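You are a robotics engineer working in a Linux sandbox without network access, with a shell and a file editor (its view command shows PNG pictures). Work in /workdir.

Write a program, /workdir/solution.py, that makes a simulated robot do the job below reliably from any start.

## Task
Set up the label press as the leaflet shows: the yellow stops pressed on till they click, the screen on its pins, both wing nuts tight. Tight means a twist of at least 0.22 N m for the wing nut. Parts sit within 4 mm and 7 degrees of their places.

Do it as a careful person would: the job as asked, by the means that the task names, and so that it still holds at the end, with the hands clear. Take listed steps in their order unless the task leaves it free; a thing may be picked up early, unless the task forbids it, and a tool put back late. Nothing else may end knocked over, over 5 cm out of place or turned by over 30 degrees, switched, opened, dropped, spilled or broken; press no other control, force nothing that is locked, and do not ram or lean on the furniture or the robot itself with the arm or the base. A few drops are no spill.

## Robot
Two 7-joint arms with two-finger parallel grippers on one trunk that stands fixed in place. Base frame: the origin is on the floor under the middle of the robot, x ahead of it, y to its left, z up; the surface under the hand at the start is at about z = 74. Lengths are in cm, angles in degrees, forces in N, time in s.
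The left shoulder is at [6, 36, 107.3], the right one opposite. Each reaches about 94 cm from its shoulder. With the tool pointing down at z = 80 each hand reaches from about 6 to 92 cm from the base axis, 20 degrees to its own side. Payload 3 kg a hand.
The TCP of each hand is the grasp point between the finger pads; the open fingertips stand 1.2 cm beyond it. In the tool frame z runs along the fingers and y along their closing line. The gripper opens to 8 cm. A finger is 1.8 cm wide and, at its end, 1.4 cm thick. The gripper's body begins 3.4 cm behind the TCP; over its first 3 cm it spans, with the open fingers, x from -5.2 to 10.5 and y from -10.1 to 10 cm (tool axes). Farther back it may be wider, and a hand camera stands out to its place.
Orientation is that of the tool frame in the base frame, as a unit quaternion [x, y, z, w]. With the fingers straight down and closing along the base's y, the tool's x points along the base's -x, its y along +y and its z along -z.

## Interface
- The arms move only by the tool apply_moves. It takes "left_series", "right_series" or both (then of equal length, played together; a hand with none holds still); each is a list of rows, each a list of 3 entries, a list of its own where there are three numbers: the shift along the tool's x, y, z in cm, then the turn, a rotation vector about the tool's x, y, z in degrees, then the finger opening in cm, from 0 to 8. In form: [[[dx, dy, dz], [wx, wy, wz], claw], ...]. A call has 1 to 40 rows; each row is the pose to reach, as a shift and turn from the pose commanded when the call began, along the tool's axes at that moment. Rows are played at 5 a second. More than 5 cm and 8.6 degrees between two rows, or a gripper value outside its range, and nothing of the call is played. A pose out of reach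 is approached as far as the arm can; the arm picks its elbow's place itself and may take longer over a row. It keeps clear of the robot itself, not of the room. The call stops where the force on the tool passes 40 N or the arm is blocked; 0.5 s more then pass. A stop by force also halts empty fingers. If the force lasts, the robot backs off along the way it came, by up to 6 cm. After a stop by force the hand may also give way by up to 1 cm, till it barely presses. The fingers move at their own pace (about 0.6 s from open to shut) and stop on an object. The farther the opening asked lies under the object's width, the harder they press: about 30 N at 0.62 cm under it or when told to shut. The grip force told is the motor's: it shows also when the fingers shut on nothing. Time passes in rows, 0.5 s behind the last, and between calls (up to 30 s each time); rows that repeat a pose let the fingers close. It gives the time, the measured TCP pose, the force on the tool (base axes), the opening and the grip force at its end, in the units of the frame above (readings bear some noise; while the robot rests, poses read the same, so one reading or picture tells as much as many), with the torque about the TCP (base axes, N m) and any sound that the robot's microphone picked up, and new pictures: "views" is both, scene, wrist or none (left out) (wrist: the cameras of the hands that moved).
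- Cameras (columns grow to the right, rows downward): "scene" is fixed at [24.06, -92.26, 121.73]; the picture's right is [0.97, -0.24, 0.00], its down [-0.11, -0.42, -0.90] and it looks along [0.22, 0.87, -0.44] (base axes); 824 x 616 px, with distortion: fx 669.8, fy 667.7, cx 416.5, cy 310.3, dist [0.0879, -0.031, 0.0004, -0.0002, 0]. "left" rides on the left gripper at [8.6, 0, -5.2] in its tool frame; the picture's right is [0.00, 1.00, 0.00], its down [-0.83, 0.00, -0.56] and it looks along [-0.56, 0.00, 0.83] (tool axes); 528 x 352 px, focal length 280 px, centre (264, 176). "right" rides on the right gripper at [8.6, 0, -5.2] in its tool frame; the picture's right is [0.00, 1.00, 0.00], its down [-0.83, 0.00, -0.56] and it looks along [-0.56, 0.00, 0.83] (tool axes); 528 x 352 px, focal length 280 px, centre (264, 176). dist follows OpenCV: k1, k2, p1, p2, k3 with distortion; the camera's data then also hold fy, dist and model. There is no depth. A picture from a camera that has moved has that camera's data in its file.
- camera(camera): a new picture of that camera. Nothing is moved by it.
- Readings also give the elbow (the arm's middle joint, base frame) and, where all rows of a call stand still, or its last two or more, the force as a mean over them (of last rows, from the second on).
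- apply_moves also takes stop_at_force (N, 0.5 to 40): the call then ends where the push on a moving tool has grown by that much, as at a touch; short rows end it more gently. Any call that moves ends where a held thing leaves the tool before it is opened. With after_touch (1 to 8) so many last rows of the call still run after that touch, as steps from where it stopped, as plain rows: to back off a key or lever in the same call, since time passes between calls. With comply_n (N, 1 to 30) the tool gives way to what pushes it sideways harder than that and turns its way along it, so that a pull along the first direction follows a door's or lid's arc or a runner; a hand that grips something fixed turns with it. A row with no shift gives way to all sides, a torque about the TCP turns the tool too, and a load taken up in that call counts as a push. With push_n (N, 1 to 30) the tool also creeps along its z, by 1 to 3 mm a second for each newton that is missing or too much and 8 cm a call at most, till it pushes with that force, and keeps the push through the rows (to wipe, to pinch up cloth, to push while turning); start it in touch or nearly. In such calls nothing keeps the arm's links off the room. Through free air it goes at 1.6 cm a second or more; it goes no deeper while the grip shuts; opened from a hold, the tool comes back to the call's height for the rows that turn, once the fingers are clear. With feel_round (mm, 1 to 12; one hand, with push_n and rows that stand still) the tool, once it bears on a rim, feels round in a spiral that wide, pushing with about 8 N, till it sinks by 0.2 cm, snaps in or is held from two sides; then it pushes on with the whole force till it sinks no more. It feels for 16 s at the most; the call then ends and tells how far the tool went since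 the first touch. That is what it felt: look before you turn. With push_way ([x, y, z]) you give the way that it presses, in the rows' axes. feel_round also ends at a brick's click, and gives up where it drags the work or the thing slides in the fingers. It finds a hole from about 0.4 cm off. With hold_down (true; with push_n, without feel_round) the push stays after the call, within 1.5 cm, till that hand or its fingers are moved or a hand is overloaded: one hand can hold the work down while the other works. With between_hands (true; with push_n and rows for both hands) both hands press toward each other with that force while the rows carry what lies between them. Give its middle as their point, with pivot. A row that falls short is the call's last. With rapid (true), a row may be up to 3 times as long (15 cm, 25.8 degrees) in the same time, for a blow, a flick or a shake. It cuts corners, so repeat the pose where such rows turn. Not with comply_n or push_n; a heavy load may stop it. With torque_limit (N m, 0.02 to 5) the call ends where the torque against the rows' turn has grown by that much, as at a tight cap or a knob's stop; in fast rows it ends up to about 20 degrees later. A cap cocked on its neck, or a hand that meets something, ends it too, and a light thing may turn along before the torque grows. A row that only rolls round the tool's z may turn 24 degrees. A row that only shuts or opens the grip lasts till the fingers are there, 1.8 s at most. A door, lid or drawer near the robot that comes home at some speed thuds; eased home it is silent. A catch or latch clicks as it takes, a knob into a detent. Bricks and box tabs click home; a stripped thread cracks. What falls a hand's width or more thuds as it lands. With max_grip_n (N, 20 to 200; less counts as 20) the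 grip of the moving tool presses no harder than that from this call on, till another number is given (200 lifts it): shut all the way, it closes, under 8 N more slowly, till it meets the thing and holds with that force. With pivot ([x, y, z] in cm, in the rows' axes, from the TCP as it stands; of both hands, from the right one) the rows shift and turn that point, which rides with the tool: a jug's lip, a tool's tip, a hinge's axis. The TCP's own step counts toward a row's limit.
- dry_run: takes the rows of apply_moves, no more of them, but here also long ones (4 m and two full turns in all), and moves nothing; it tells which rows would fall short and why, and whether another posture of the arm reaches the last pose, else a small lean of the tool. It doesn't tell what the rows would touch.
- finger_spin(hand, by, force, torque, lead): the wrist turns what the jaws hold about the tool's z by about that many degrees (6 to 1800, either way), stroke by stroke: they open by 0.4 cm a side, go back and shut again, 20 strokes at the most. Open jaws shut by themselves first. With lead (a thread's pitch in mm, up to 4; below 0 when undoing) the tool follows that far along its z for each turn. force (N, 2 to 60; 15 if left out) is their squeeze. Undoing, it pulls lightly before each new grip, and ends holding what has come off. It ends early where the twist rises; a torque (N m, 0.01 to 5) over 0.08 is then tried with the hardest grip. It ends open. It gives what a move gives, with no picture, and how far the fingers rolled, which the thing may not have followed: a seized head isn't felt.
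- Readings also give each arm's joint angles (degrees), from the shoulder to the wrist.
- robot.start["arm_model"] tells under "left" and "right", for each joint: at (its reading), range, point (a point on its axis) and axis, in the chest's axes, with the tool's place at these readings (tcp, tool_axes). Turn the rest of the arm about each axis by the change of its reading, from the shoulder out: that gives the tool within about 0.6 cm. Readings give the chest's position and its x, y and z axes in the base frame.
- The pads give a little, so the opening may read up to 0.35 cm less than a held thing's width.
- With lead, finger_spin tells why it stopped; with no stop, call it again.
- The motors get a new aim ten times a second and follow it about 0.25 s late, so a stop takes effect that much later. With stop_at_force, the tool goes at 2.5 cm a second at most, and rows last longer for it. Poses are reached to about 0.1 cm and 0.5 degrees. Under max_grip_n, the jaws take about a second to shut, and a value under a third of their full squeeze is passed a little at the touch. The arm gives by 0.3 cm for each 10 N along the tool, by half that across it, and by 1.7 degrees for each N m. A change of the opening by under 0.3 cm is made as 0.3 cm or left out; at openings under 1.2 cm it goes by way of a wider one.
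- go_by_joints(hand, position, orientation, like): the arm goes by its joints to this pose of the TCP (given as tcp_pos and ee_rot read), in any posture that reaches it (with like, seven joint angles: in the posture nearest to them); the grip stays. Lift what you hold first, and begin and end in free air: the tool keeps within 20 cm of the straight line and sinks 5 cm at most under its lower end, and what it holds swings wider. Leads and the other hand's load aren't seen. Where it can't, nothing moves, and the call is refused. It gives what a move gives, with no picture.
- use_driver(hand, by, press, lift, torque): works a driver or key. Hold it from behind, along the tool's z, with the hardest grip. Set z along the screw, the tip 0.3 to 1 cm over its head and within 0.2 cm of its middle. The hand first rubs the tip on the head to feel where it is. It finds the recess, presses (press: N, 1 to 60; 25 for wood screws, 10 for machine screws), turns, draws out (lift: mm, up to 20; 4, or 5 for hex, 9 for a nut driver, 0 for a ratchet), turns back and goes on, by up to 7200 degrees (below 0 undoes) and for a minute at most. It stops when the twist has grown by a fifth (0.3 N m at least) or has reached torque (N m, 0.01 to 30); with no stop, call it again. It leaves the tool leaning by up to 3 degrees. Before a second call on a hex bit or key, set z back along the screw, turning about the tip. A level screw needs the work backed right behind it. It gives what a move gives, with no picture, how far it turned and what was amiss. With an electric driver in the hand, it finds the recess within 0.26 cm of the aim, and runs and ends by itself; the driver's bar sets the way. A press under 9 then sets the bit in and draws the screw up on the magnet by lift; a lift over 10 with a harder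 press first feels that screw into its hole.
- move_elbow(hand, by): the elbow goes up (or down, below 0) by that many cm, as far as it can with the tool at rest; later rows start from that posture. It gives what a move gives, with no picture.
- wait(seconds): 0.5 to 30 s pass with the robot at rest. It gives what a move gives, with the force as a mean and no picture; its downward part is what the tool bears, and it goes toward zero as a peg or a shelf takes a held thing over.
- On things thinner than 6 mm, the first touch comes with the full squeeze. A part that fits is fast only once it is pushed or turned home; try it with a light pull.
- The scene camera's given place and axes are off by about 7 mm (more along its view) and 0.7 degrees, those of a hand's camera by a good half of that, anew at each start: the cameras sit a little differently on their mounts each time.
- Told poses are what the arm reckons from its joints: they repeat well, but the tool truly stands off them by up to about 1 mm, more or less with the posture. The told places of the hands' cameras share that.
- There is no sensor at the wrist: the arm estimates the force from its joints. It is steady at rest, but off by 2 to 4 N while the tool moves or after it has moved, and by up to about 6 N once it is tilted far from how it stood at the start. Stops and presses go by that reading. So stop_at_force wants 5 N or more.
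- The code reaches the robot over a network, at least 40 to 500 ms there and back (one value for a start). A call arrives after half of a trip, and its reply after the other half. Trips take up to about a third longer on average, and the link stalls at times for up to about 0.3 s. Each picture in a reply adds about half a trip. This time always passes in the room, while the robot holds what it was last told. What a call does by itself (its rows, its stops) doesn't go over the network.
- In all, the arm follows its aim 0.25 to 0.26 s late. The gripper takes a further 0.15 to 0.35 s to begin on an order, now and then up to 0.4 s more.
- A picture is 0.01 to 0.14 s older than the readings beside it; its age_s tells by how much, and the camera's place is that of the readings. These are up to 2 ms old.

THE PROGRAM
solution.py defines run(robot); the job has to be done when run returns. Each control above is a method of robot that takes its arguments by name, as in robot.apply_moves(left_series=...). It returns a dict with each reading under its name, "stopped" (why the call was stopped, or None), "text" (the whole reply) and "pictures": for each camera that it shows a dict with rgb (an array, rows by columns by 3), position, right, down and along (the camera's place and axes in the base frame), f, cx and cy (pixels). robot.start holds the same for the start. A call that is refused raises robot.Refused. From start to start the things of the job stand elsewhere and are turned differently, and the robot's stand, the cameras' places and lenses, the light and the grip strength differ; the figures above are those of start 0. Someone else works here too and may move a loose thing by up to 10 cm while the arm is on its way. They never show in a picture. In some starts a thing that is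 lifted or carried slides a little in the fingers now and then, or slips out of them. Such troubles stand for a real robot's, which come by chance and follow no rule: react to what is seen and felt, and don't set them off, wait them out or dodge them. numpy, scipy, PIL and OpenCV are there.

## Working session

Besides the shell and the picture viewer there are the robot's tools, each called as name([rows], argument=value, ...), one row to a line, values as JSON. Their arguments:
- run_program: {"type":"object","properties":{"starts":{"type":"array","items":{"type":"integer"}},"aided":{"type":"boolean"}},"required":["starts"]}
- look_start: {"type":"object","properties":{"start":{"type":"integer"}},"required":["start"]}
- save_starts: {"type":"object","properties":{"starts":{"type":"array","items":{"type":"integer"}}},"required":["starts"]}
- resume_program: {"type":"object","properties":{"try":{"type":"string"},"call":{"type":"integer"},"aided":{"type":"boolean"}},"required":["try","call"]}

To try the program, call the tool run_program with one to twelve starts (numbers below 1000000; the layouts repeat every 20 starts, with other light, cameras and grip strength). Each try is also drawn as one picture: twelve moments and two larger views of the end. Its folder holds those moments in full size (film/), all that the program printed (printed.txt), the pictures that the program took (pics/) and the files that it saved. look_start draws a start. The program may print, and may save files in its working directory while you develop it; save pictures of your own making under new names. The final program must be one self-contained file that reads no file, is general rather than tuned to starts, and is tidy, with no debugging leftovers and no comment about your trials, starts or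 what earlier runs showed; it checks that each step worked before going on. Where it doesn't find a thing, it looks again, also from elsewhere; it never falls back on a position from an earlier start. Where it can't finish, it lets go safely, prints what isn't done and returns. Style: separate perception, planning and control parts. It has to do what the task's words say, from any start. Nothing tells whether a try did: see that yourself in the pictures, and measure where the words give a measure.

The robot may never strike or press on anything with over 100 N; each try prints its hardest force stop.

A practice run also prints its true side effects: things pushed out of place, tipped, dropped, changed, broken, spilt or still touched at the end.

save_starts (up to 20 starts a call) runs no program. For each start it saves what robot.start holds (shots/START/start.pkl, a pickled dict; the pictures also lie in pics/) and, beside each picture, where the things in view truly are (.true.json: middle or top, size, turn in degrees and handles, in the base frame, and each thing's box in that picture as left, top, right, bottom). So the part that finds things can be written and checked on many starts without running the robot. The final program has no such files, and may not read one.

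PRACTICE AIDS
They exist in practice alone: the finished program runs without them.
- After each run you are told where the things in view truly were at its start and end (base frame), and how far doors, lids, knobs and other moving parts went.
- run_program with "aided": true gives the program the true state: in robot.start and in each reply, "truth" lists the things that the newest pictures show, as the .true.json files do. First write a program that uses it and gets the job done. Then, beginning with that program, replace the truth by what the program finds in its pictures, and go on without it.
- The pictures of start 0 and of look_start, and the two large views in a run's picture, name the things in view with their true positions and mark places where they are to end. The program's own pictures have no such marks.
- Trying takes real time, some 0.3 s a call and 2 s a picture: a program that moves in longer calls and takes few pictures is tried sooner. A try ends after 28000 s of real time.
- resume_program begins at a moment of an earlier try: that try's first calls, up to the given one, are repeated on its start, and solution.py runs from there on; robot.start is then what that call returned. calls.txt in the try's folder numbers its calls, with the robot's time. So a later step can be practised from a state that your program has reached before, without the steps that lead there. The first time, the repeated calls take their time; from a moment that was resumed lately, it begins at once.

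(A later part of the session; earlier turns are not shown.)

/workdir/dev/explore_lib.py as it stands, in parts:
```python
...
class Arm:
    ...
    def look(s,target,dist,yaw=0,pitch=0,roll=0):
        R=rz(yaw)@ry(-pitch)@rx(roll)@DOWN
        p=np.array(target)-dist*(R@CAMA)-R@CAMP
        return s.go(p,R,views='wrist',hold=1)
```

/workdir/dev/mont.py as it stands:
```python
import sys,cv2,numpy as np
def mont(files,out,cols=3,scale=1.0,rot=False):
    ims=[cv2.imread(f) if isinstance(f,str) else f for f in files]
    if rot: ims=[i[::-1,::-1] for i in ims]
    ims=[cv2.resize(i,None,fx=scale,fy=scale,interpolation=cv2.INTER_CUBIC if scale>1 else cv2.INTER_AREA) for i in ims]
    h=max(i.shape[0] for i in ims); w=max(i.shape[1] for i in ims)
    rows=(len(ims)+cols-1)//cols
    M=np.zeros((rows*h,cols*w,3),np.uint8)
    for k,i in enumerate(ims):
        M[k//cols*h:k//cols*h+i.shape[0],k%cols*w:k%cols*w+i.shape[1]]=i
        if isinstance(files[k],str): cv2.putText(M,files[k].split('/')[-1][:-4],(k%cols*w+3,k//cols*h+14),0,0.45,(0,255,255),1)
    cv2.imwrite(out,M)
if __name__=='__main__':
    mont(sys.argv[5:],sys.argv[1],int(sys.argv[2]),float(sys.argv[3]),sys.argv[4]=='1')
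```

View /tmp/m.jpg

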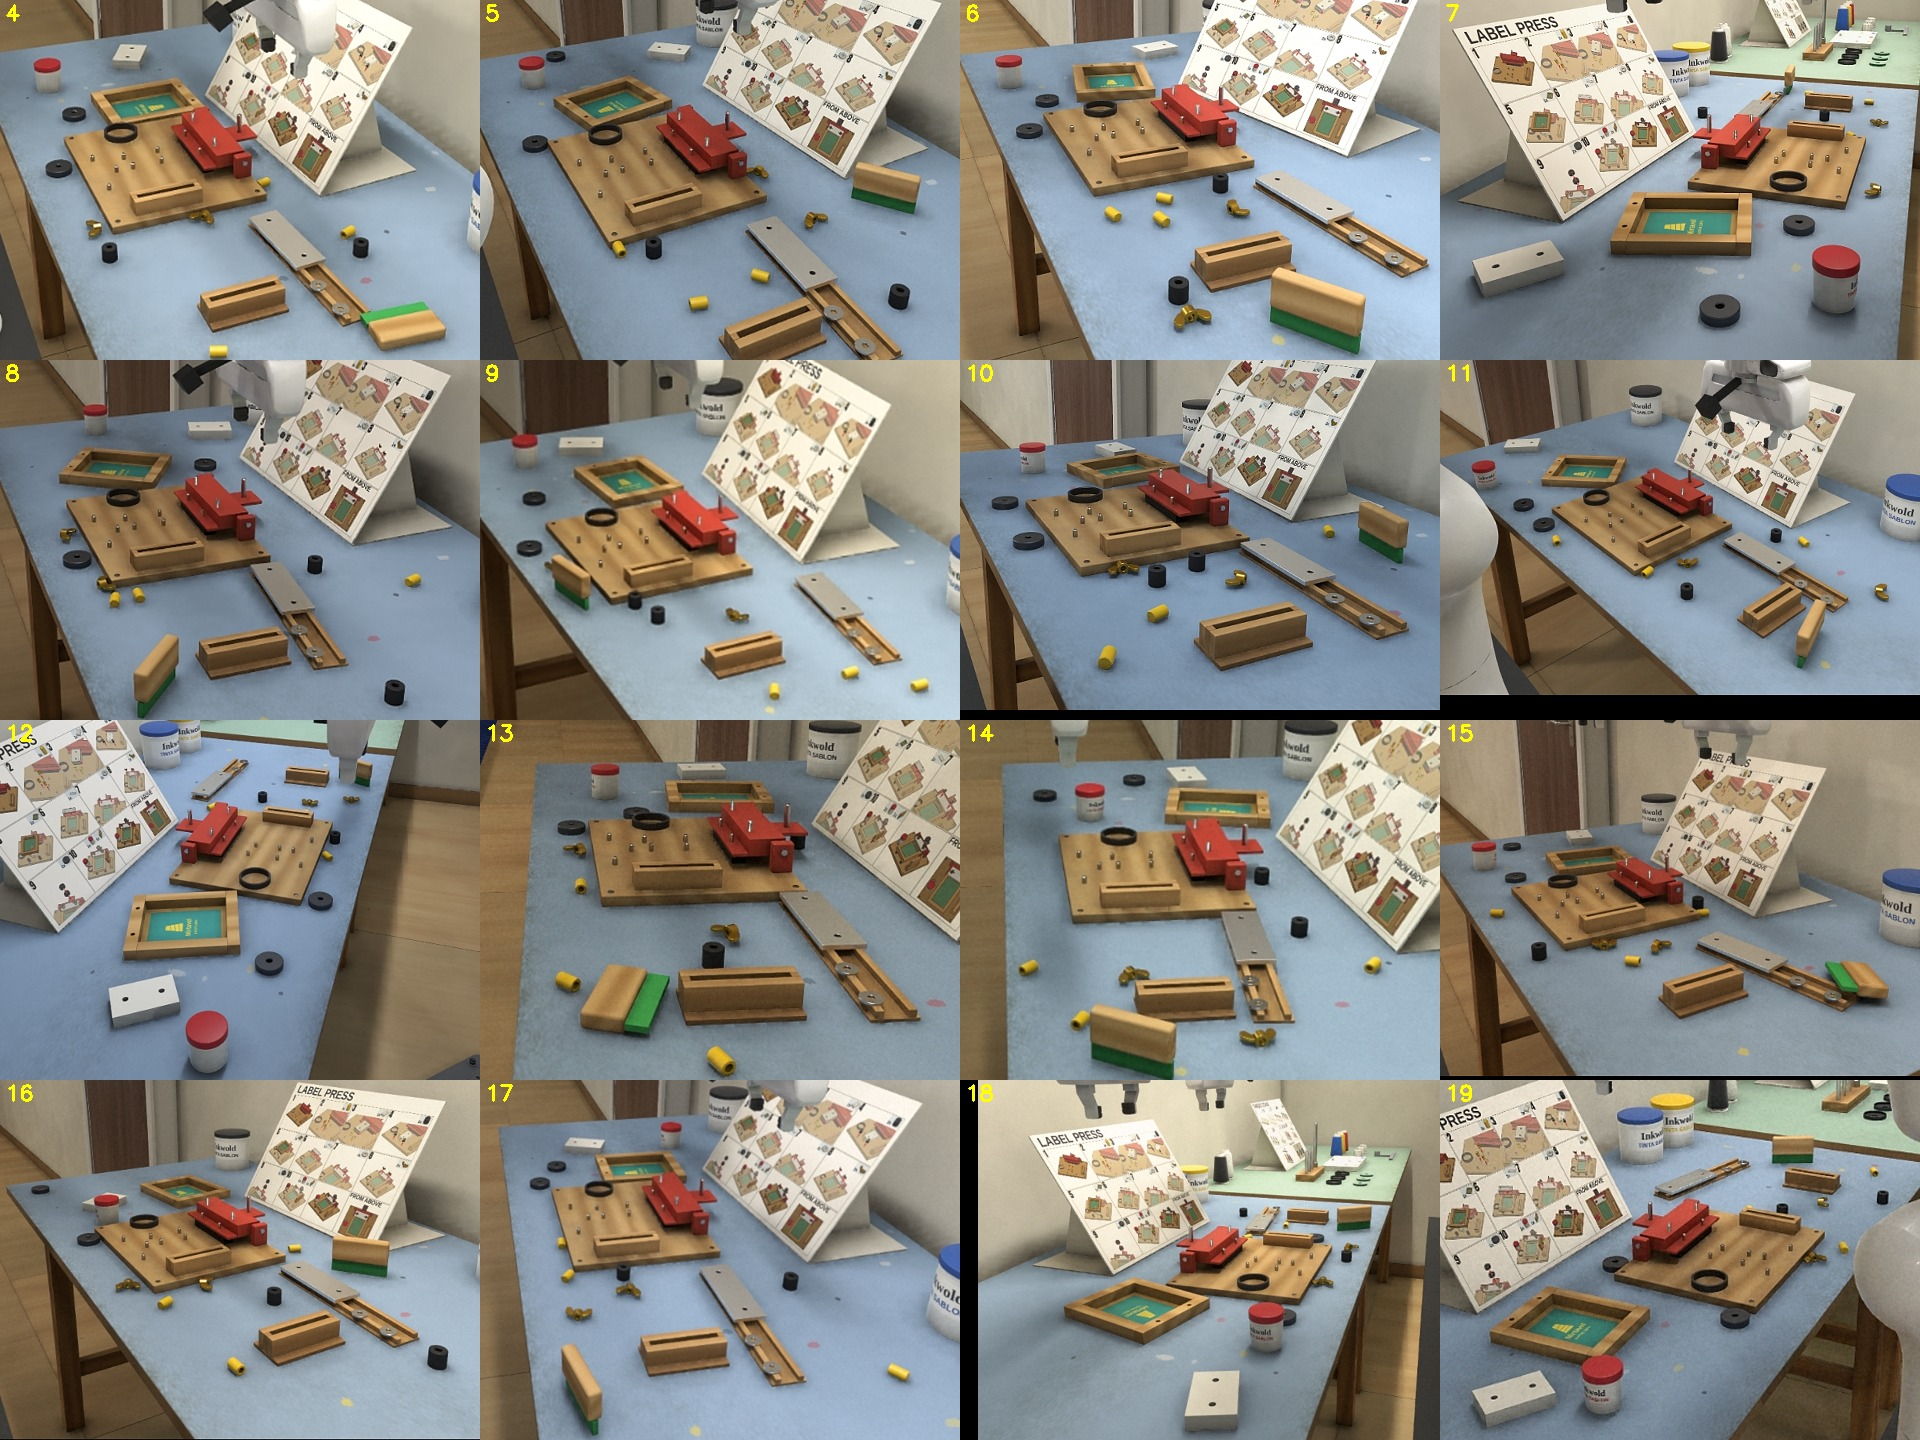

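```bash
cd /workdir; cat > solution.py <<'E'
import sys,os,time
sys.path.insert(0,'/workdir/dev')
def run(robot):
    from explore_lib import Arm,np,rz,ry,rx,DOWN
    R=Arm(robot,'right'); L=Arm(robot,'left')
    t=time.time()
    d=robot.dry_run(right_series=[[[0,0,10],[0,0,0],8],[[0,0,10],[0,0,170],8],[[-60,0,10],[0,0,0],8]])
    print(time.time()-t,d)
    d=robot.dry_run(right_series=[[[0,0,10],[0,0,0],8]])
    print(time.time()-t,d)
    R.go([50,-35,105])
    # clearance on a free patch of the table
    for pitch in (0,35,45,55,65,-15,-25,-35):
        Rm=rz(-90)@ry(pitch)@DOWN
        L.go([36,44,86],Rm,grip=1.4)
        t=time.time()
        L.go([36,44,80])
        d=L.go([36,44,73],step=0.3,stop_at_force=5)
        print(pitch,L.p,L.f,d['left_ft_torque'],d['stopped'],time.time()-t)
        if pitch in (55,-25): robot.camera(camera='scene')
        L.go([36,44,86])
    print(d)
E

```

```text
(no output)
```

run_program(starts=[0])

```text
start 0: the program ran to its end; ended at 69 s after 37 calls; force stops 2, the hardest at 40 N; side effects: none; picture: runs/005_start0/film.png
truly, at the start (base frame, cm): white platen middle [53.4, 44.8, 75.0], turned 48.0 degrees; rubber screen rest middle [28.2, -19.6, 75.1], turned 96.0 degrees; rubber screen rest middle [30.8, -24.5, 75.1], turned -11.0 degrees; printing screen middle [49.6, 24.0, 75.0], turned -89.0 degrees; clamp bar middle [60.7, -26.2, 75.5], turned -91.0 degrees; thick washer middle [59.0, -37.4, 75.3], turned -91.0 degrees; counterweight middle [35.6, 23.4, 74.6], turned -146.0 degrees; thick washer middle [58.9, -42.8, 75.3], turned -91.0 degrees; counterweight middle [27.4, 22.7, 74.6], turned -141.0 degrees; squeegee middle [43.8, -30.6, 77.0], turned 18.0 degrees; ink pot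 middle [59.9, 12.1, 76.8], turned -179.0 degrees; yellow lay stop middle [58.6, -4.4, 74.7], turned -72.0 degrees; yellow lay stop middle [29.7, -13.3, 74.7], turned -126.0 degrees; yellow lay stop middle [29.8, -6.6, 74.7], turned 64.0 degrees; wing nut middle [29.1, 4.0, 74.7], turned -63.0 degrees; wing nut middle [31.8, -45.5, 74.7], turned -65.0 degrees
truly, at the end (base frame, cm): white platen middle [53.4, 44.8, 75.0], turned 48.0 degrees; rubber screen rest middle [28.2, -19.6, 75.1], turned 96.0 degrees; rubber screen rest middle [30.8, -24.5, 75.1], turned -11.0 degrees; printing screen middle [49.6, 24.0, 75.0], turned -89.0 degrees; clamp bar middle [60.7, -26.2, 75.5], turned -91.0 degrees; thick washer middle [59.0, -37.4, 75.3], turned -91.0 degrees; counterweight middle [35.6, 23.4, 74.6], turned -146.0 degrees; thick washer middle [58.9, -42.8, 75.3], turned -91.0 degrees; counterweight middle [27.4, 22.7, 74.6], turned -141.0 degrees; squeegee middle [43.8, -30.6, 77.0], turned 18.0 degrees; ink pot middle [59.9, 12.1, 76.8], turned -179.0 degrees; yellow lay stop middle [58.6, -4.4, 74.7], turned -72.0 degrees; yellow lay stop middle [29.7, -13.3, 74.7], turned -126.0 degrees; yellow lay stop middle [29.8, -6.6, 74.7], turned 64.0 degrees; wing nut middle [29.1, 4.0, 74.7], turned -63.0 degrees; wing nut middle [31.8, -45.5, 74.7], turned -65.0 degrees
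e tool got
-35 [35.96 44.   75.53] [-0.7 -0.2 -0.4] [-0.06, 0.01, -0.05] stopped in row 17 (left hand): the force on the tool changed by as much as was asked; the commanded pose now lies on the row's line, as far along as the tool got 2.051851272583008
{'stopped': "stopped in row 17 (left hand): the force on the tool changed by as much as was asked; the commanded pose now lies on the row's line, as far along as the tool got", 'text': "t: 67.6\nleft_tcp_pos: [35.96, 44.0, 75.53]\nleft_ee_rot: [0.675, 0.674, -0.213, 0.212]\nleft_ft_force: [-0.7, -0.2, -0.4]\nleft_ft_torque: [-0.06, 0.01, -0.05]\nleft_finger_gap: 1.37\nleft_gripper_force: 0.0\nleft_joint angles: [21.8, 26.9, -42.5, 151.9, 71.8, 54.1, -177.4]\nleft_elbow: [26.38, 33.92, 132.7]\nright_tcp_pos: [49.94, -34.94, 105.0]\nright_ee_rot: [-0.001, 1.0, 0.0, 0.0]\nright_ft_force: [0.8, -0.1, -0.6]\nright_ft_torque: [-0.09, -0.04, -0.18]\nright_finger_gap: 8.01\nright_gripper_force: 0.2\nright_joint angles: [5.3, -17.3, -3.8, 140.6, -1.4, 56.7, 2.4]\nright_elbow: [4.51, -36.71, 139.89]\nleft joints allow a turn about the tool's z of: [30.0, -300.0]\nchest position: [-0.02, 0.0, 107.28]\nchest axes: [[1.0, 0.0, 0.0001], [0.0, 1.0, -0.0001], [-0.0001, 0.0001, 1.0]]\nstops so far: 2, the hardest at 40 N\nstopped in row 17 (left hand): the force on the tool changed by as much as was asked; the commanded pose now lies on the row's line, as far along as the tool got", 't': 67.6, 'left_tcp_pos': [35.96, 44.0, 75.53], 'left_ee_rot': [0.675, 0.674, -0.213, 0.212], 'left_ft_force': [-0.7, -0.2, -0.4], 'left_ft_torque': [-0.06, 0.01, -0.05], 'left_finger_gap': 1.37, 'left_gripper_force': 0.0, 'left_joint angles': [21.8, 26.9, -42.5, 151.9, 71.8, 54.1, -177.4], 'left_elbow': [26.38, 33.92, 132.7], 'right_tcp_pos': [49.94, -34.94,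 105.0], 'right_ee_rot': [-0.001, 1.0, 0.0, 0.0], 'right_ft_force': [0.8, -0.1, -0.6], 'right_ft_torque': [-0.09, -0.04, -0.18], 'right_finger_gap': 8.01, 'right_gripper_force': 0.2, 'right_joint angles': [5.3, -17.3, -3.8, 140.6, -1.4, 56.7, 2.4], 'right_elbow': [4.51, -36.71, 139.89], "left joints allow a turn about the tool's z of": [30.0, -300.0], 'chest position': [-0.02, 0.0, 107.28], 'chest axes': [[1.0, 0.0, 0.0001], [0.0, 1.0, -0.0001], [-0.0001, 0.0001, 1.0]], 'stops so far': '2, the hardest at 40 N', 'stopped in row 17 (left hand)': "the force on the tool changed by as much as was asked; the commanded pose now lies on the row's line, as far along as the tool got", 'pictures': {}}
```

```bash
cd /workdir; head -n -1 runs/005_start0/printed.txt | cut -c1-700; ls runs/005_start0/pics; python3 dev/mont.py /tmp/m.png 2 1 0 $(ls runs/005_start0/pics/*scene.png | tail -2)
```

```text
0.9112813472747803 {'stopped': None, 'text': 'right hand would fall short: row 2, 3 (row 2: joint 7 at its end (1 is at the shoulder); short by 0.0 cm and 22.0 degrees; no clear posture reaches the last pose from here)', 'right hand would fall short': 'row 2, 3 (row 2: joint 7 at its end (1 is at the shoulder); short by 0.0 cm and 22.0 degrees; no clear posture reaches the last pose from here)', 'pictures': {}}
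1.032020092010498 {'stopped': None, 'text': 'every row is in reach', 'every row is in reach': '', 'pictures': {}}
STOP stopped in row 18 (left hand): the force on the tool changed by as much as was asked; the commanded pose now lies on the row's line, as far along as the tool got
0 [36.08 43.96 75.24] [1.3 0.  3. ] [-0.05, 0.23, -0.07] stopped in row 18 (left hand): the force on the tool changed by as much as was asked; the commanded pose now lies on the row's line, as far along as the tool got 3.0944900512695312
STOP stopped in row 17 (left hand): the force on the tool passed its limit at 40 N (the readings are from after the stop); the commanded pose is now the measured one
35 [35.95 44.02 75.56] [-1.5 -2.2  0.1] [0.44, 0.01, 0.06] stopped in row 17 (left hand): the force on the tool passed its limit at 40 N (the readings are from after the stop); the commanded pose is now the measured one 2.2135958671569824
STOP stopped in row 17 (left hand): the force on the tool changed by as much as was asked; the commanded pose now lies on the row's line, as far along as the tool got
45 [35.93 44.   75.48] [-0.6 -0.9  2.3] [0.1, 0.03, 0.04] stopped in row 17 (left hand): the force on the tool changed by as much as was asked; the commanded pose now lies on the row's line, as far along as the tool got 2.136092185974121
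STOP stopped in row 17 (left hand): the force on the tool changed by as much as was asked; the commanded pose now lies on the row's line, as far along as the tool got
55 [36.12 43.96 75.63] [-0.3 -0.7  0.1] [0.24, -0.19, -0.13] stopped in row 17 (left hand): the force on the tool changed by as much as was asked; the commanded pose now lies on the row's line, as far along as the tool got 2.071950674057007
STOP stopped in row 13 (left hand): the force on the tool changed by as much as was asked; the commanded pose now lies on the row's line, as far along as the tool got
65 [35.98 44.01 76.81] [-1.6 -1.4  0.9] [0.43, 0.03, -0.13] stopped in row 13 (left hand): the force on the tool changed by as much as was asked; the commanded pose now lies on the row's line, as far along as the tool got 1.6710469722747803
STOP stopped in row 18 (left hand): the force on the tool changed by as much as was asked; the commanded pose now lies on the row's line, as far along as the tool got
-15 [35.97 44.07 75.42] [-0.7  0.4  1.3] [-0.08, 0.07, -0.01] stopped in row 18 (left hand): the force on the tool changed by as much as was asked; the commanded pose now lies on the row's line, as far along as the tool got 2.496079444885254
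STOP stopped in row 17 (left hand): the force on the tool passed its limit at 40 N (the readings are from after the stop); the commanded pose is now the measured one
-25 [36.03 44.02 75.49] [1.9 0.9 0.1] [-0.25, 0.23, -0.13] stopped in row 17 (left hand): the force on the tool passed its limit at 40 N (the readings are from after the stop); the commanded pose is now the measured one 2.0118765830993652
STOP stopped in row 17 (left hand): the force on the tool changed by as much as was asked; the commanded pose now lies on the row's line, as far along as the tool got
-35 [35.96 44.   75.53] [-0.7 -0.2 -0.4] [-0.06, 0.01, -0.05] stopped in row 17 (left hand): the force on the tool changed by as much as was asked; the commanded pose now lies on the row's line, as far along as the tool got 2.051851272583008
000_left.json
000_left.png
000_right.json
000_right.png
000_scene.json
000_scene.png
024_scene.json
024_scene.png
041_scene.json
041_scene.png
```

View /tmp/m.png

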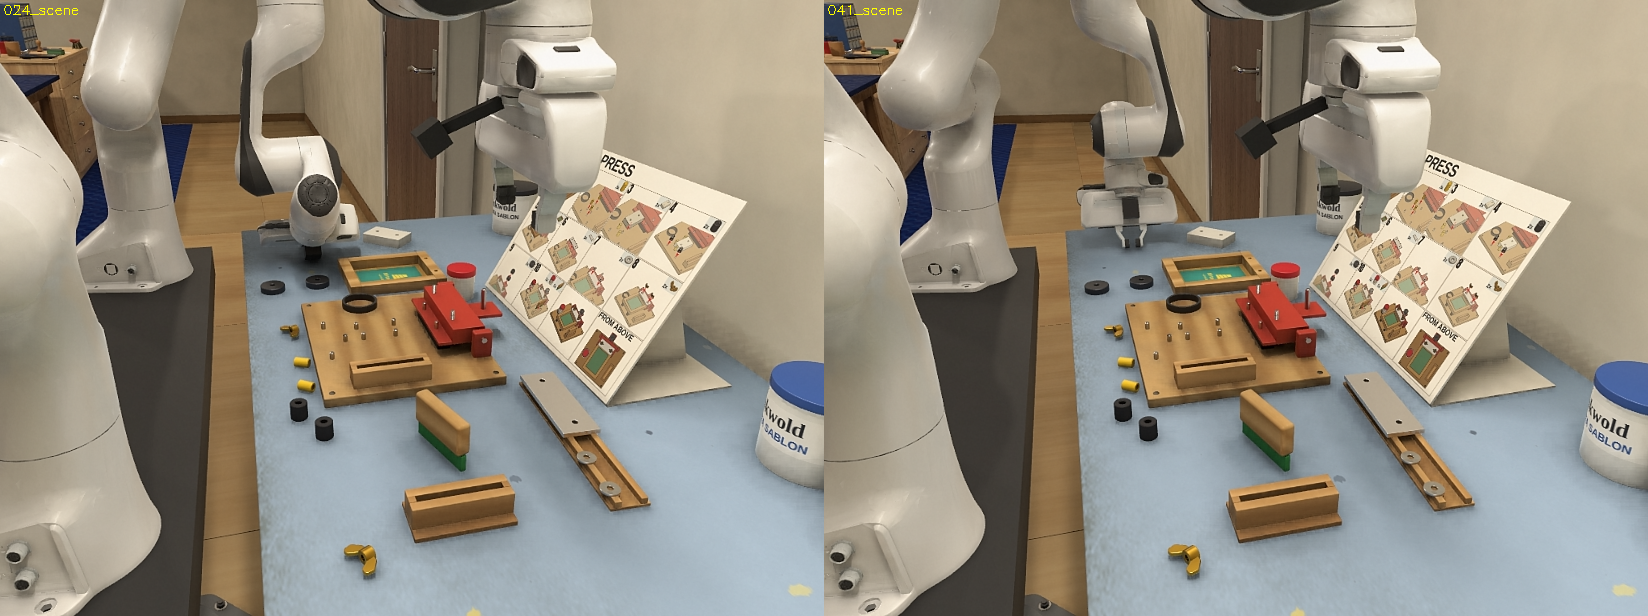

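```bash
cd /workdir; cat > solution.py <<'E'
import sys,os,time,pickle
sys.path.insert(0,'/workdir/dev')
def run(robot):
    from explore_lib import Arm,np,rz,ry,rx,DOWN
    R=Arm(robot,'right'); L=Arm(robot,'left')
    log=[]
    L.go([45,45,105])
    R.go([50,-15,100])
    def seq(A,s):
        for tgt,dist,yaw,pitch in [([44,-2,76],30,0,-34),([42,-2,76],24,0,0),([40,-2,76],16,0,0),([52,-2,79],19,0,0),([54,-2,79],20,0,-34),([42,-2,76],20,0,20),
             ([44,-2,76],26,45,0),([44,-2,76],28,90,-25),([42,-2,76],18,90,0),([52,-2,79],19,90,0),([44,-2,76],25,135,0),([44,-2,76],25,170,-5),([42,-2,76],17,170,0),([44,-2,76],28,80,-10),([44,-2,76],28,0,-10),([44,-2,76],26,-45,0),([44,-2,76],25,-85,0),([42,-2,76],18,-85,-10),([44,-2,76],28,0,-10)]:
            y=yaw*(1 if s>0 else 1)
            d=A.look(tgt,dist,y,pitch)
            log.append((A.side,d)); print(A.side,yaw,pitch,A.q,np.round(A.p-A.cp,2),d.get(A.side+" joints allow a turn about the tool's z of"))
    seq(R,1)
    R.go([45,-40,105],DOWN)
    seq(L,-1)
    pickle.dump(log,open('log.pkl','wb'))
E
```

```text
(no output)
```

run_program(starts=[0])

```text
start 0: the program ran to its end; ended at 87 s after 41 calls; force stops 0; side effects: none; picture: runs/006_start0/film.png
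truly, at the start (base frame, cm): white platen middle [53.4, 44.8, 75.0], turned 48.0 degrees; rubber screen rest middle [28.2, -19.6, 75.1], turned 96.0 degrees; rubber screen rest middle [30.8, -24.5, 75.1], turned -11.0 degrees; printing screen middle [49.6, 24.0, 75.0], turned -89.0 degrees; clamp bar middle [60.7, -26.2, 75.5], turned -91.0 degrees; thick washer middle [59.0, -37.4, 75.3], turned -91.0 degrees; counterweight middle [35.6, 23.4, 74.6], turned -146.0 degrees; thick washer middle [58.9, -42.8, 75.3], turned -91.0 degrees; counterweight middle [27.4, 22.7, 74.6], turned -141.0 degrees; squeegee middle [43.8, -30.6, 77.0], turned 18.0 degrees; ink pot middle [59.9, 12.1, 76.8], turned -179.0 degrees; yellow lay stop middle [58.6, -4.4, 74.7], turned -72.0 degrees; yellow lay stop middle [29.7, -13.3, 74.7], turned -126.0 degrees; yellow lay stop middle [29.8, -6.6, 74.7], turned 64.0 degrees; wing nut middle [29.1, 4.0, 74.7], turned -63.0 degrees; wing nut middle [31.8, -45.5, 74.7], turned -65.0 degrees
truly, at the end (base frame, cm): white platen middle [53.4, 44.8, 75.0], turned 48.0 degrees; rubber screen rest middle [28.2, -19.6, 75.1], turned 96.0 degrees; rubber screen rest middle [30.8, -24.5, 75.1], turned -11.0 degrees; printing screen middle [49.6, 24.0, 75.0], turned -89.0 degrees; clamp bar middle [60.7, -26.2, 75.5], turned -91.0 degrees; thick washer middle [59.0, -37.4, 75.3], turned -91.0 degrees; counterweight middle [35.6, 23.4, 74.6], turned -146.0 degrees; thick washer middle [58.9, -42.8, 75.3], turned -91.0 degrees; counterweight middle [27.4, 22.7, 74.6], turned -141.0 degrees; squeegee middle [43.8, -30.6, 77.0], turned 18.0 degrees; ink pot middle [59.9, 12.1, 76.8], turned -179.0 degrees; yellow lay stop middle [58.6,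 -4.4, 74.7], turned -72.0 degrees; yellow lay stop middle [29.7, -13.3, 74.7], turned -126.0 degrees; yellow lay stop middle [29.8, -6.6, 74.7], turned 64.0 degrees; wing nut middle [29.1, 4.0, 74.7], turned -63.0 degrees; wing nut middle [31.8, -45.5, 74.7], turned -65.0 degrees
truly, parts that move: hinged press rail turns from 0 (shut) to 35 (open) degrees: -0 at the start, -0 to -0 on the way, -0 at the end
1] [ 0.04 -0.02 -0.  ] [220.0, -110.0]
right 170 -5 [27.7, 9.9, 11.2, 131.9, -9.8, 35.5, -123.5] [0.01 0.04 0.02] [250.0, -90.0]
right 170 0 [28.3, 15.4, 13.4, 137.4, -7.5, 27.7, -122.0] [-0.03 -0.06 -0.02] [290.0, -120.0]
right 80 -10 [35.0, 2.2, 5.7, 134.0, -8.6, 51.8, -33.3] [-0.01 -0.    0.02] [150.0, -170.0]
right 0 -10 [36.4, 2.4, 6.6, 133.9, 8.3, 51.5, 37.5] [ 0.03  0.   -0.02] [80.0, -240.0]
right -45 0 [41.4, 6.7, 7.2, 134.6, -1.1, 39.1, 94.5] [ 0.02  0.03 -0.02] [20.0, -300.0]
right -85 0 [91.3, 17.6, -45.1, 127.3, 18.9, 41.7, 118.2] [ 0.03  0.02 -0.03] [20.0, -340.0]
right -85 -10 [81.1, 15.2, -35.8, 140.3, 39.3, 25.7, 96.3] [ 0.03 -0.01  0.07] [40.0, -320.0]
right 0 -10 [74.6, 2.6, -31.6, 133.9, 10.4, 51.6, 35.7] [ 0.01 -0.03  0.06] [80.0, -240.0]
left 0 -34 [21.5, 26.9, 16.5, 97.0, 12.7, 84.8, 33.7] [-0.03 -0.01 -0.06] [290.0, -90.0]
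left 0 0 [32.2, 6.1, 18.4, 138.9, -3.5, 35.4, 53.5] [-0.01 -0.02  0.02] [300.0, -60.0]
left 0 0 [32.4, 17.5, 15.1, 135.9, -9.9, 27.7, 55.8] [-0.08  0.    0.  ] [300.0, -110.0]
left 0 0 [27.1, 20.1, 13.9, 120.5, -7.4, 40.4, 46.1] [ 0.01  0.02 -0.05] [290.0, -80.0]
left 0 -34 [19.6, 48.6, 16.6, 71.6, 6.0, 89.8, 32.3] [ 0.02  0.   -0.02] [260.0, -90.0]
left 0 20 [50.9, 10.7, 0.1, 144.0, -52.1, 19.8, 99.7] [-0.06 -0.02 -0.05] [310.0, -20.0]
left 45 0 [43.6, 11.0, 7.8, 128.6, -2.4, 40.6, 98.0] [-0.02 -0.01 -0.06] [340.0, -20.0]
left 90 -25 [35.0, 2.5, 7.9, 139.1, 41.9, 27.0, 96.9] [ 0.02  0.02 -0.  ] [300.0, -20.0]
left 90 0 [89.4, 24.1, -40.3, 129.3, 27.3, 35.2, 118.5] [-0.02 -0.06 -0.05] [360.0, -20.0]
left 90 0 [82.0, 31.8, -43.6, 112.6, 29.6, 47.4, 111.7] [-0.04  0.04 -0.02] [360.0, -20.0]
left 135 0 [111.1, 86.7, -93.1, 110.2, 85.8, 91.6, 118.8] [ 1.51  0.58 -0.73] [330.0, 0.0]
left 170 -5 [111.1, 86.7, -93.1, 110.1, 85.8, 91.6, 118.9] [ 1.34 -2.58 -1.18] [330.0, 0.0]
left 170 0 [115.2, 82.9, -84.0, 118.7, 82.1, 83.3, 115.8] [ 3.45  1.76 -0.7 ] [360.0, 0.0]
left 80 -10 [114.5, 67.6, -89.7, 114.0, 70.3, 91.9, 30.5] [ 0.77  2.25 -0.88] [260.0, -90.0]
left 0 -10 [114.3, 61.3, -86.7, 115.1, 52.9, 85.2, -46.5] [ 5.1   3.27 -0.52] [190.0, -170.0]
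left -45 0 [112.4, 52.2, -81.8, 123.5, 55.1, 66.7, -96.5] [ 8.51  2.09 -0.39] [140.0, -220.0]
left -85 0 [102.8, 48.9, -73.2, 115.8, 50.7, 63.9, -132.5] [ 7.99 -1.42 -0.67] [100.0, -260.0]
left -85 -10 [113.9, 55.4, -70.7, 123.4, 53.2, 53.8, -126.1] [ 3.87  2.49 -0.68] [120.0, -250.0]
left 0 -10 [114.3, 62.0, -87.0, 115.1, 53.6, 85.5, -47.0] [ 5.14  3.27 -0.52] [190.0, -170.0]
```

```bash
cd /workdir; ls runs
```

```text
002_start1
003_start0
004_start0
005_start0
006_start0
```

```bash
cd /workdir; cat > /tmp/a.py <<'E'
import pickle,numpy as np,cv2,sys
from scipy.spatial.transform import Rotation as Rot
np.set_printoptions(precision=3,suppress=True,linewidth=150)
log=pickle.load(open('runs/006_start0/log.pkl','rb'))
for side,d in log[:8]+log[19:25]:
    p=d['pictures'][side]; R=Rot.from_quat(d[side+'_ee_rot']).as_matrix()
    C=np.c_[p['right'],p['down'],p['along']]
    print(side,R.T@(p['position']-d[side+'_tcp_pos']),(R.T@C).T.ravel(),p['age_s'])
for s in range(0,6):
  d=pickle.load(open(f'shots/{s}/start.pkl','rb'))
  for side in ('left','right'):
    p=d['pictures'][side]; R=Rot.from_quat(d[side+'_ee_rot']).as_matrix()
    C=np.c_[p['right'],p['down'],p['along']]
    print(s,side,R.T@(p['position']-d[side+'_tcp_pos']),(R.T@C).T.ravel())
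E
python3 /tmp/a.py; head -12 runs/006_start0/printed.txt
```

```text
right [ 8.781  0.055 -5.141] [ 0.     1.    -0.001 -0.826 -0.    -0.564 -0.564  0.001  0.826] 0.085
right [ 8.77   0.061 -5.25 ] [-0.001  1.     0.    -0.826 -0.    -0.564 -0.564 -0.001  0.826] 0.077
right [ 8.78   0.081 -5.222] [-0.001  1.    -0.001 -0.826 -0.001 -0.564 -0.564  0.001  0.826] 0.077
right [ 8.801  0.051 -5.225] [-0.     1.    -0.001 -0.825 -0.001 -0.565 -0.565  0.001  0.825] 0.087
right [ 8.775 -0.005 -5.171] [ 0.002  1.    -0.001 -0.826  0.001 -0.563 -0.563  0.002  0.826] 0.1
right [ 8.754  0.003 -5.3  ] [-0.     1.    -0.001 -0.827 -0.001 -0.563 -0.563  0.001  0.827] 0.101
right [ 8.724  0.104 -5.24 ] [ 0.001  1.     0.001 -0.826  0.001 -0.564 -0.564 -0.     0.826] 0.099
right [ 8.608  0.14  -5.265] [-0.     1.     0.002 -0.827  0.001 -0.562 -0.562 -0.001  0.827] 0.08
left [ 8.663  0.067 -5.269] [ 0.     1.     0.    -0.826  0.    -0.564 -0.564  0.     0.826] 0.092
left [ 8.629  0.038 -5.277] [ 0.     1.    -0.    -0.826 -0.    -0.563 -0.563  0.     0.826] 0.094
left [ 8.61   0.038 -5.3  ] [ 0.     1.    -0.001 -0.826 -0.    -0.563 -0.563  0.002  0.826] 0.071
left [ 8.65   0.048 -5.263] [-0.     1.    -0.001 -0.826 -0.001 -0.564 -0.564  0.001  0.826] 0.071
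left [ 8.682  0.046 -5.244] [ 0.001  1.    -0.001 -0.826  0.    -0.564 -0.564  0.001  0.826] 0.097
left [ 8.597  0.046 -5.264] [ 0.     1.    -0.    -0.826 -0.    -0.564 -0.564  0.     0.826] 0.078
0 left [ 8.63   0.037 -5.243] [-0.001  1.    -0.001 -0.825 -0.001 -0.565 -0.565  0.     0.825]
0 right [ 8.79   0.078 -5.23 ] [-0.001  1.    -0.001 -0.826 -0.001 -0.564 -0.564  0.     0.826]
1 left [ 8.65   0.037 -5.26 ] [-0.     1.    -0.    -0.826 -0.    -0.563 -0.563 -0.     0.826]
1 right [ 8.73 -0.04 -5.24] [ 0.001  1.     0.    -0.826  0.001 -0.563 -0.563  0.     0.826]
2 left [ 8.67 -0.03 -5.24] [ 0.001  1.     0.    -0.828  0.001 -0.561 -0.561  0.     0.828]
2 right [ 8.51 -0.02 -5.23] [ 0.     1.    -0.    -0.828  0.    -0.561 -0.561  0.001  0.828]
3 left [ 8.62  -0.013 -5.27 ] [-0.001  1.    -0.    -0.827 -0.001 -0.562 -0.562 -0.     0.827]
3 right [ 8.56  0.04 -5.22] [ 0.001  1.     0.001 -0.827  0.001 -0.563 -0.563  0.     0.827]
4 left [ 8.64  0.03 -5.25] [ 0.001  1.     0.001 -0.826  0.002 -0.563 -0.563 -0.     0.826]
4 right [ 8.73  -0.043 -5.24 ] [-0.     1.     0.001 -0.826  0.    -0.564 -0.564 -0.001  0.826]
5 left [ 8.91 -0.04 -5.  ] [ 0.001  1.     0.    -0.827  0.001 -0.562 -0.562  0.     0.827]
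5 right [ 8.55   0.047 -5.223] [ 0.     1.     0.001 -0.827  0.001 -0.563 -0.563 -0.001  0.827]
right 0 -34 [20.5, 22.8, 13.7, 102.5, 13.1, 84.2, 29.8] [ 0.02 -0.01 -0.01] [90.0, -290.0]
right 0 0 [29.6, 1.5, 17.9, 144.8, -0.5, 33.5, 47.9] [-0.02  0.07  0.02] [70.0, -250.0]
right 0 0 [29.3, 14.1, 14.8, 141.7, -7.9, 24.9, 50.9] [ 0.02 -0.03 -0.05] [80.0, -300.0]
right 0 0 [24.2, 16.4, 13.3, 126.1, -5.6, 38.0, 41.5] [ 0.08 -0.09 -0.02] [80.0, -280.0]
right 0 -34 [17.2, 44.2, 15.0, 78.8, 6.5, 87.9, 28.8] [ 0.    0.03 -0.01] [100.0, -270.0]
right 0 20 [50.7, 7.0, -4.0, 149.5, -56.1, 17.0, 100.0] [-0.07  0.07  0.02] [20.0, -310.0]
right 45 0 [41.4, -2.4, 0.0, 146.4, 0.3, 36.0, -4.0] [-0.03  0.02 -0.01] [120.0, -200.0]
right 90 -25 [44.3, 13.5, 4.0, 117.4, -18.5, 69.3, -32.1] [ 0.02  0.01 -0.02] [150.0, -180.0]
right 90 0 [35.8, 11.9, 5.9, 140.5, -2.7, 27.7, -46.0] [ 0.01 -0.03 -0.02] [210.0, -170.0]
right 90 0 [33.5, 16.6, 1.2, 125.0, -0.6, 38.5, -54.9] [ 0.05 -0.05 -0.02] [210.0, -190.0]
right 135 0 [27.9, 8.4, 7.7, 133.6, -1.9, 38.3, -98.1] [ 0.04 -0.02 -0.  ] [220.0, -110.0]
right 170 -5 [27.7, 9.9, 11.2, 131.9, -9.8, 35.5, -123.5] [0.01 0.04 0.02] [250.0, -90.0]
```

```bash
cd /workdir; cat > dev/tri.py <<'E'
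import json,numpy as np,sys
np.set_printoptions(precision=2,suppress=True)
def cam(n,run='runs/004_start0'):
    d=json.load(open(f'{run}/pics/{n}.json')); return d
def ray(n,u,v,ox=0,oy=0):
    d=cam(n); u=527-((u-ox+.5)/1.7-.5); v=351-((v-oy+.5)/1.7-.5)
    return np.array(d['position']),np.array(d['along'])+np.array(d['right'])*(u-264)/d['f']+np.array(d['down'])*(v-176)/d['f']
O={'003':(0,0),'005':(898,0),'006':(0,598),'007':(898,598),'009':(0,1196),'011':(898,1196),'013':(0,0),'015':(898,0)}
def tri(name,**kw):
    A=0;b=0
    for k,(u,v) in kw.items():
        o,r=ray(k[1:]+'_right',u,v,*O[k[1:]]); r=r/np.linalg.norm(r); P=np.eye(3)-np.outer(r,r); A=A+P; b=b+P@o
    x=np.linalg.solve(A,b); print(name,x,x-[43.5,-2.9,74]); return x
tri('pinA',p003=(406,293),p005=(1285,201),p006=(388,817),p007=(1272,1101),p011=(1187,1509),p013=(542,243))
tri('pinB',p003=(462,300),p005=(1367,212),p006=(466,824),p007=(1370,1115),p011=(1168,1575),p013=(557,309))
tri('pinF',p003=(387,457),p005=(1256,443),p006=(328,1050),p013=(298,253))
tri('board FL',p003=(236,489),p005=(1041,489),p006=(8,1137),p013=(261,132))
tri('board RR',p003=(687,124),p007=(1649,872),p009=(779,1449),p015=(1459,60))
tri('rail FL',p003=(330,189),p006=(300,680),p007=(1164,918),p009=(270,1577),p011=(1302,1381))
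tri('rail FR',p003=(597,189),p006=(630,680),p007=(1571,918),p009=(673,1577),p011=(1372,1714),p015=(1299,103))
tri('rail RR',p003=(600,107),p007=(1547,828),p009=(672,1457),p011=(1545,1681))
tri('ledge FL',p003=(334,229),p006=(303,741),p007=(1168,991),p009=(286,1617),p011=(1265,1417),p013=(600,147))
tri('ledge FR',p003=(590,229),p006=(628,741),p007=(1568,991),p009=(652,1617),p011=(1299,1759),p013=(788,488))
tri('lpin L',p003=(406,211),p005=(1282,65),p006=(394,707),p007=(1279,954),p009=(387,1601),p011=(1289,1459),p013=(668,192))
tri('stud L',p003=(376,171),p006=(361,640),p007=(1238,878),p009=(337,1560),p011=(1328,1391))
tri('stud R',p003=(551,170),p006=(570,640),p007=(1500,877),p009=(607,1560),p011=(1380,1581))
tri('post',p003=(464,44),p007=(1365,751),p009=(472,1380),p011=(1526,1432))
tri('tail RL',p003=(424,37),p007=(1318,774),p009=(414,1345),p011=(1539,1457))
tri('tail RR',p003=(500,37),p007=(1407,773),p009=(523,1345),p011=(1586,1527))
tri('slot FL',p003=(636,439),p005=(1627,414),p006=(794,987),p015=(1374,565))
tri('slot FR',p003=(686,439),p005=(1702,414),p006=(893,987),p015=(1472,565))
tri('slot RL',p003=(636,271),p005=(1625,160),p006=(700,770),p007=(1657,1053),p009=(711,1680),p015=(1369,245))
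tri('ring',p003=(280,353),p005=(1099,290),p006=(182,888),p011=(1121,1410),p013=(428,138))
tri('cheek L outer rear',p003=(301,102),p007=(1152,824),p009=(231,1445))
tri('cheek L inner front',p003=(320,143),p007=(1166,866),p009=(262,1509))
tri('screw FL',p003=(251,473),p005=(1063,466),p006=(54,1099),p013=(278,143))
E
python3 dev/tri.py
```

```text
pinA [44.54  0.82 75.65] [1.04 3.72 1.65]
pinB [44.02 -2.99 75.77] [ 0.52 -0.09  1.77]
pinF [33.32  2.1  75.87] [-10.18   5.     1.87]
board FL [30.82 12.67 74.95] [-12.68  15.57   0.95]
board RR [ 55.97 -18.42  75.27] [ 12.47 -15.52   1.27]
rail FL [50.56  5.26 79.24] [7.06 8.16 5.24]
rail FR [ 50.6  -11.17  79.24] [ 7.1  -8.27  5.24]
rail RR [ 55.47 -11.28  79.34] [11.97 -8.38  5.34]
ledge FL [48.51  5.26 77.23] [5.01 8.16 3.23]
ledge FR [ 48.5  -11.3   77.24] [ 5.   -8.4   3.24]
lpin L [49.5   0.57 78.39] [6.   3.47 4.39]
stud L [51.43  2.15 80.66] [7.93 5.05 6.66]
stud R [51.44 -8.01 80.72] [ 7.94 -5.11  6.72]
post [58.26 -2.94 81.24] [14.76 -0.04  7.24]
tail RL [60.87 -0.55 77.53] [17.37  2.35  3.53]
tail RR [60.54 -5.37 78.02] [17.04 -2.47  4.02]
slot FL [ 34.92 -13.84  77.79] [ -8.58 -10.94   3.79]
slot FR [ 34.93 -16.99  77.87] [ -8.57 -14.09   3.87]
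slot RL [ 45.61 -13.72  77.87] [  2.11 -10.82   3.87]
ring [40.39  9.44 75.71] [-3.11 12.34  1.71]
cheek L outer rear [55.77  7.   79.18] [12.27  9.9   5.18]
cheek L inner front [53.14  5.71 79.41] [9.64 8.61 5.41]
screw FL [31.92 11.62 74.93] [-11.58  14.52   0.93]
```

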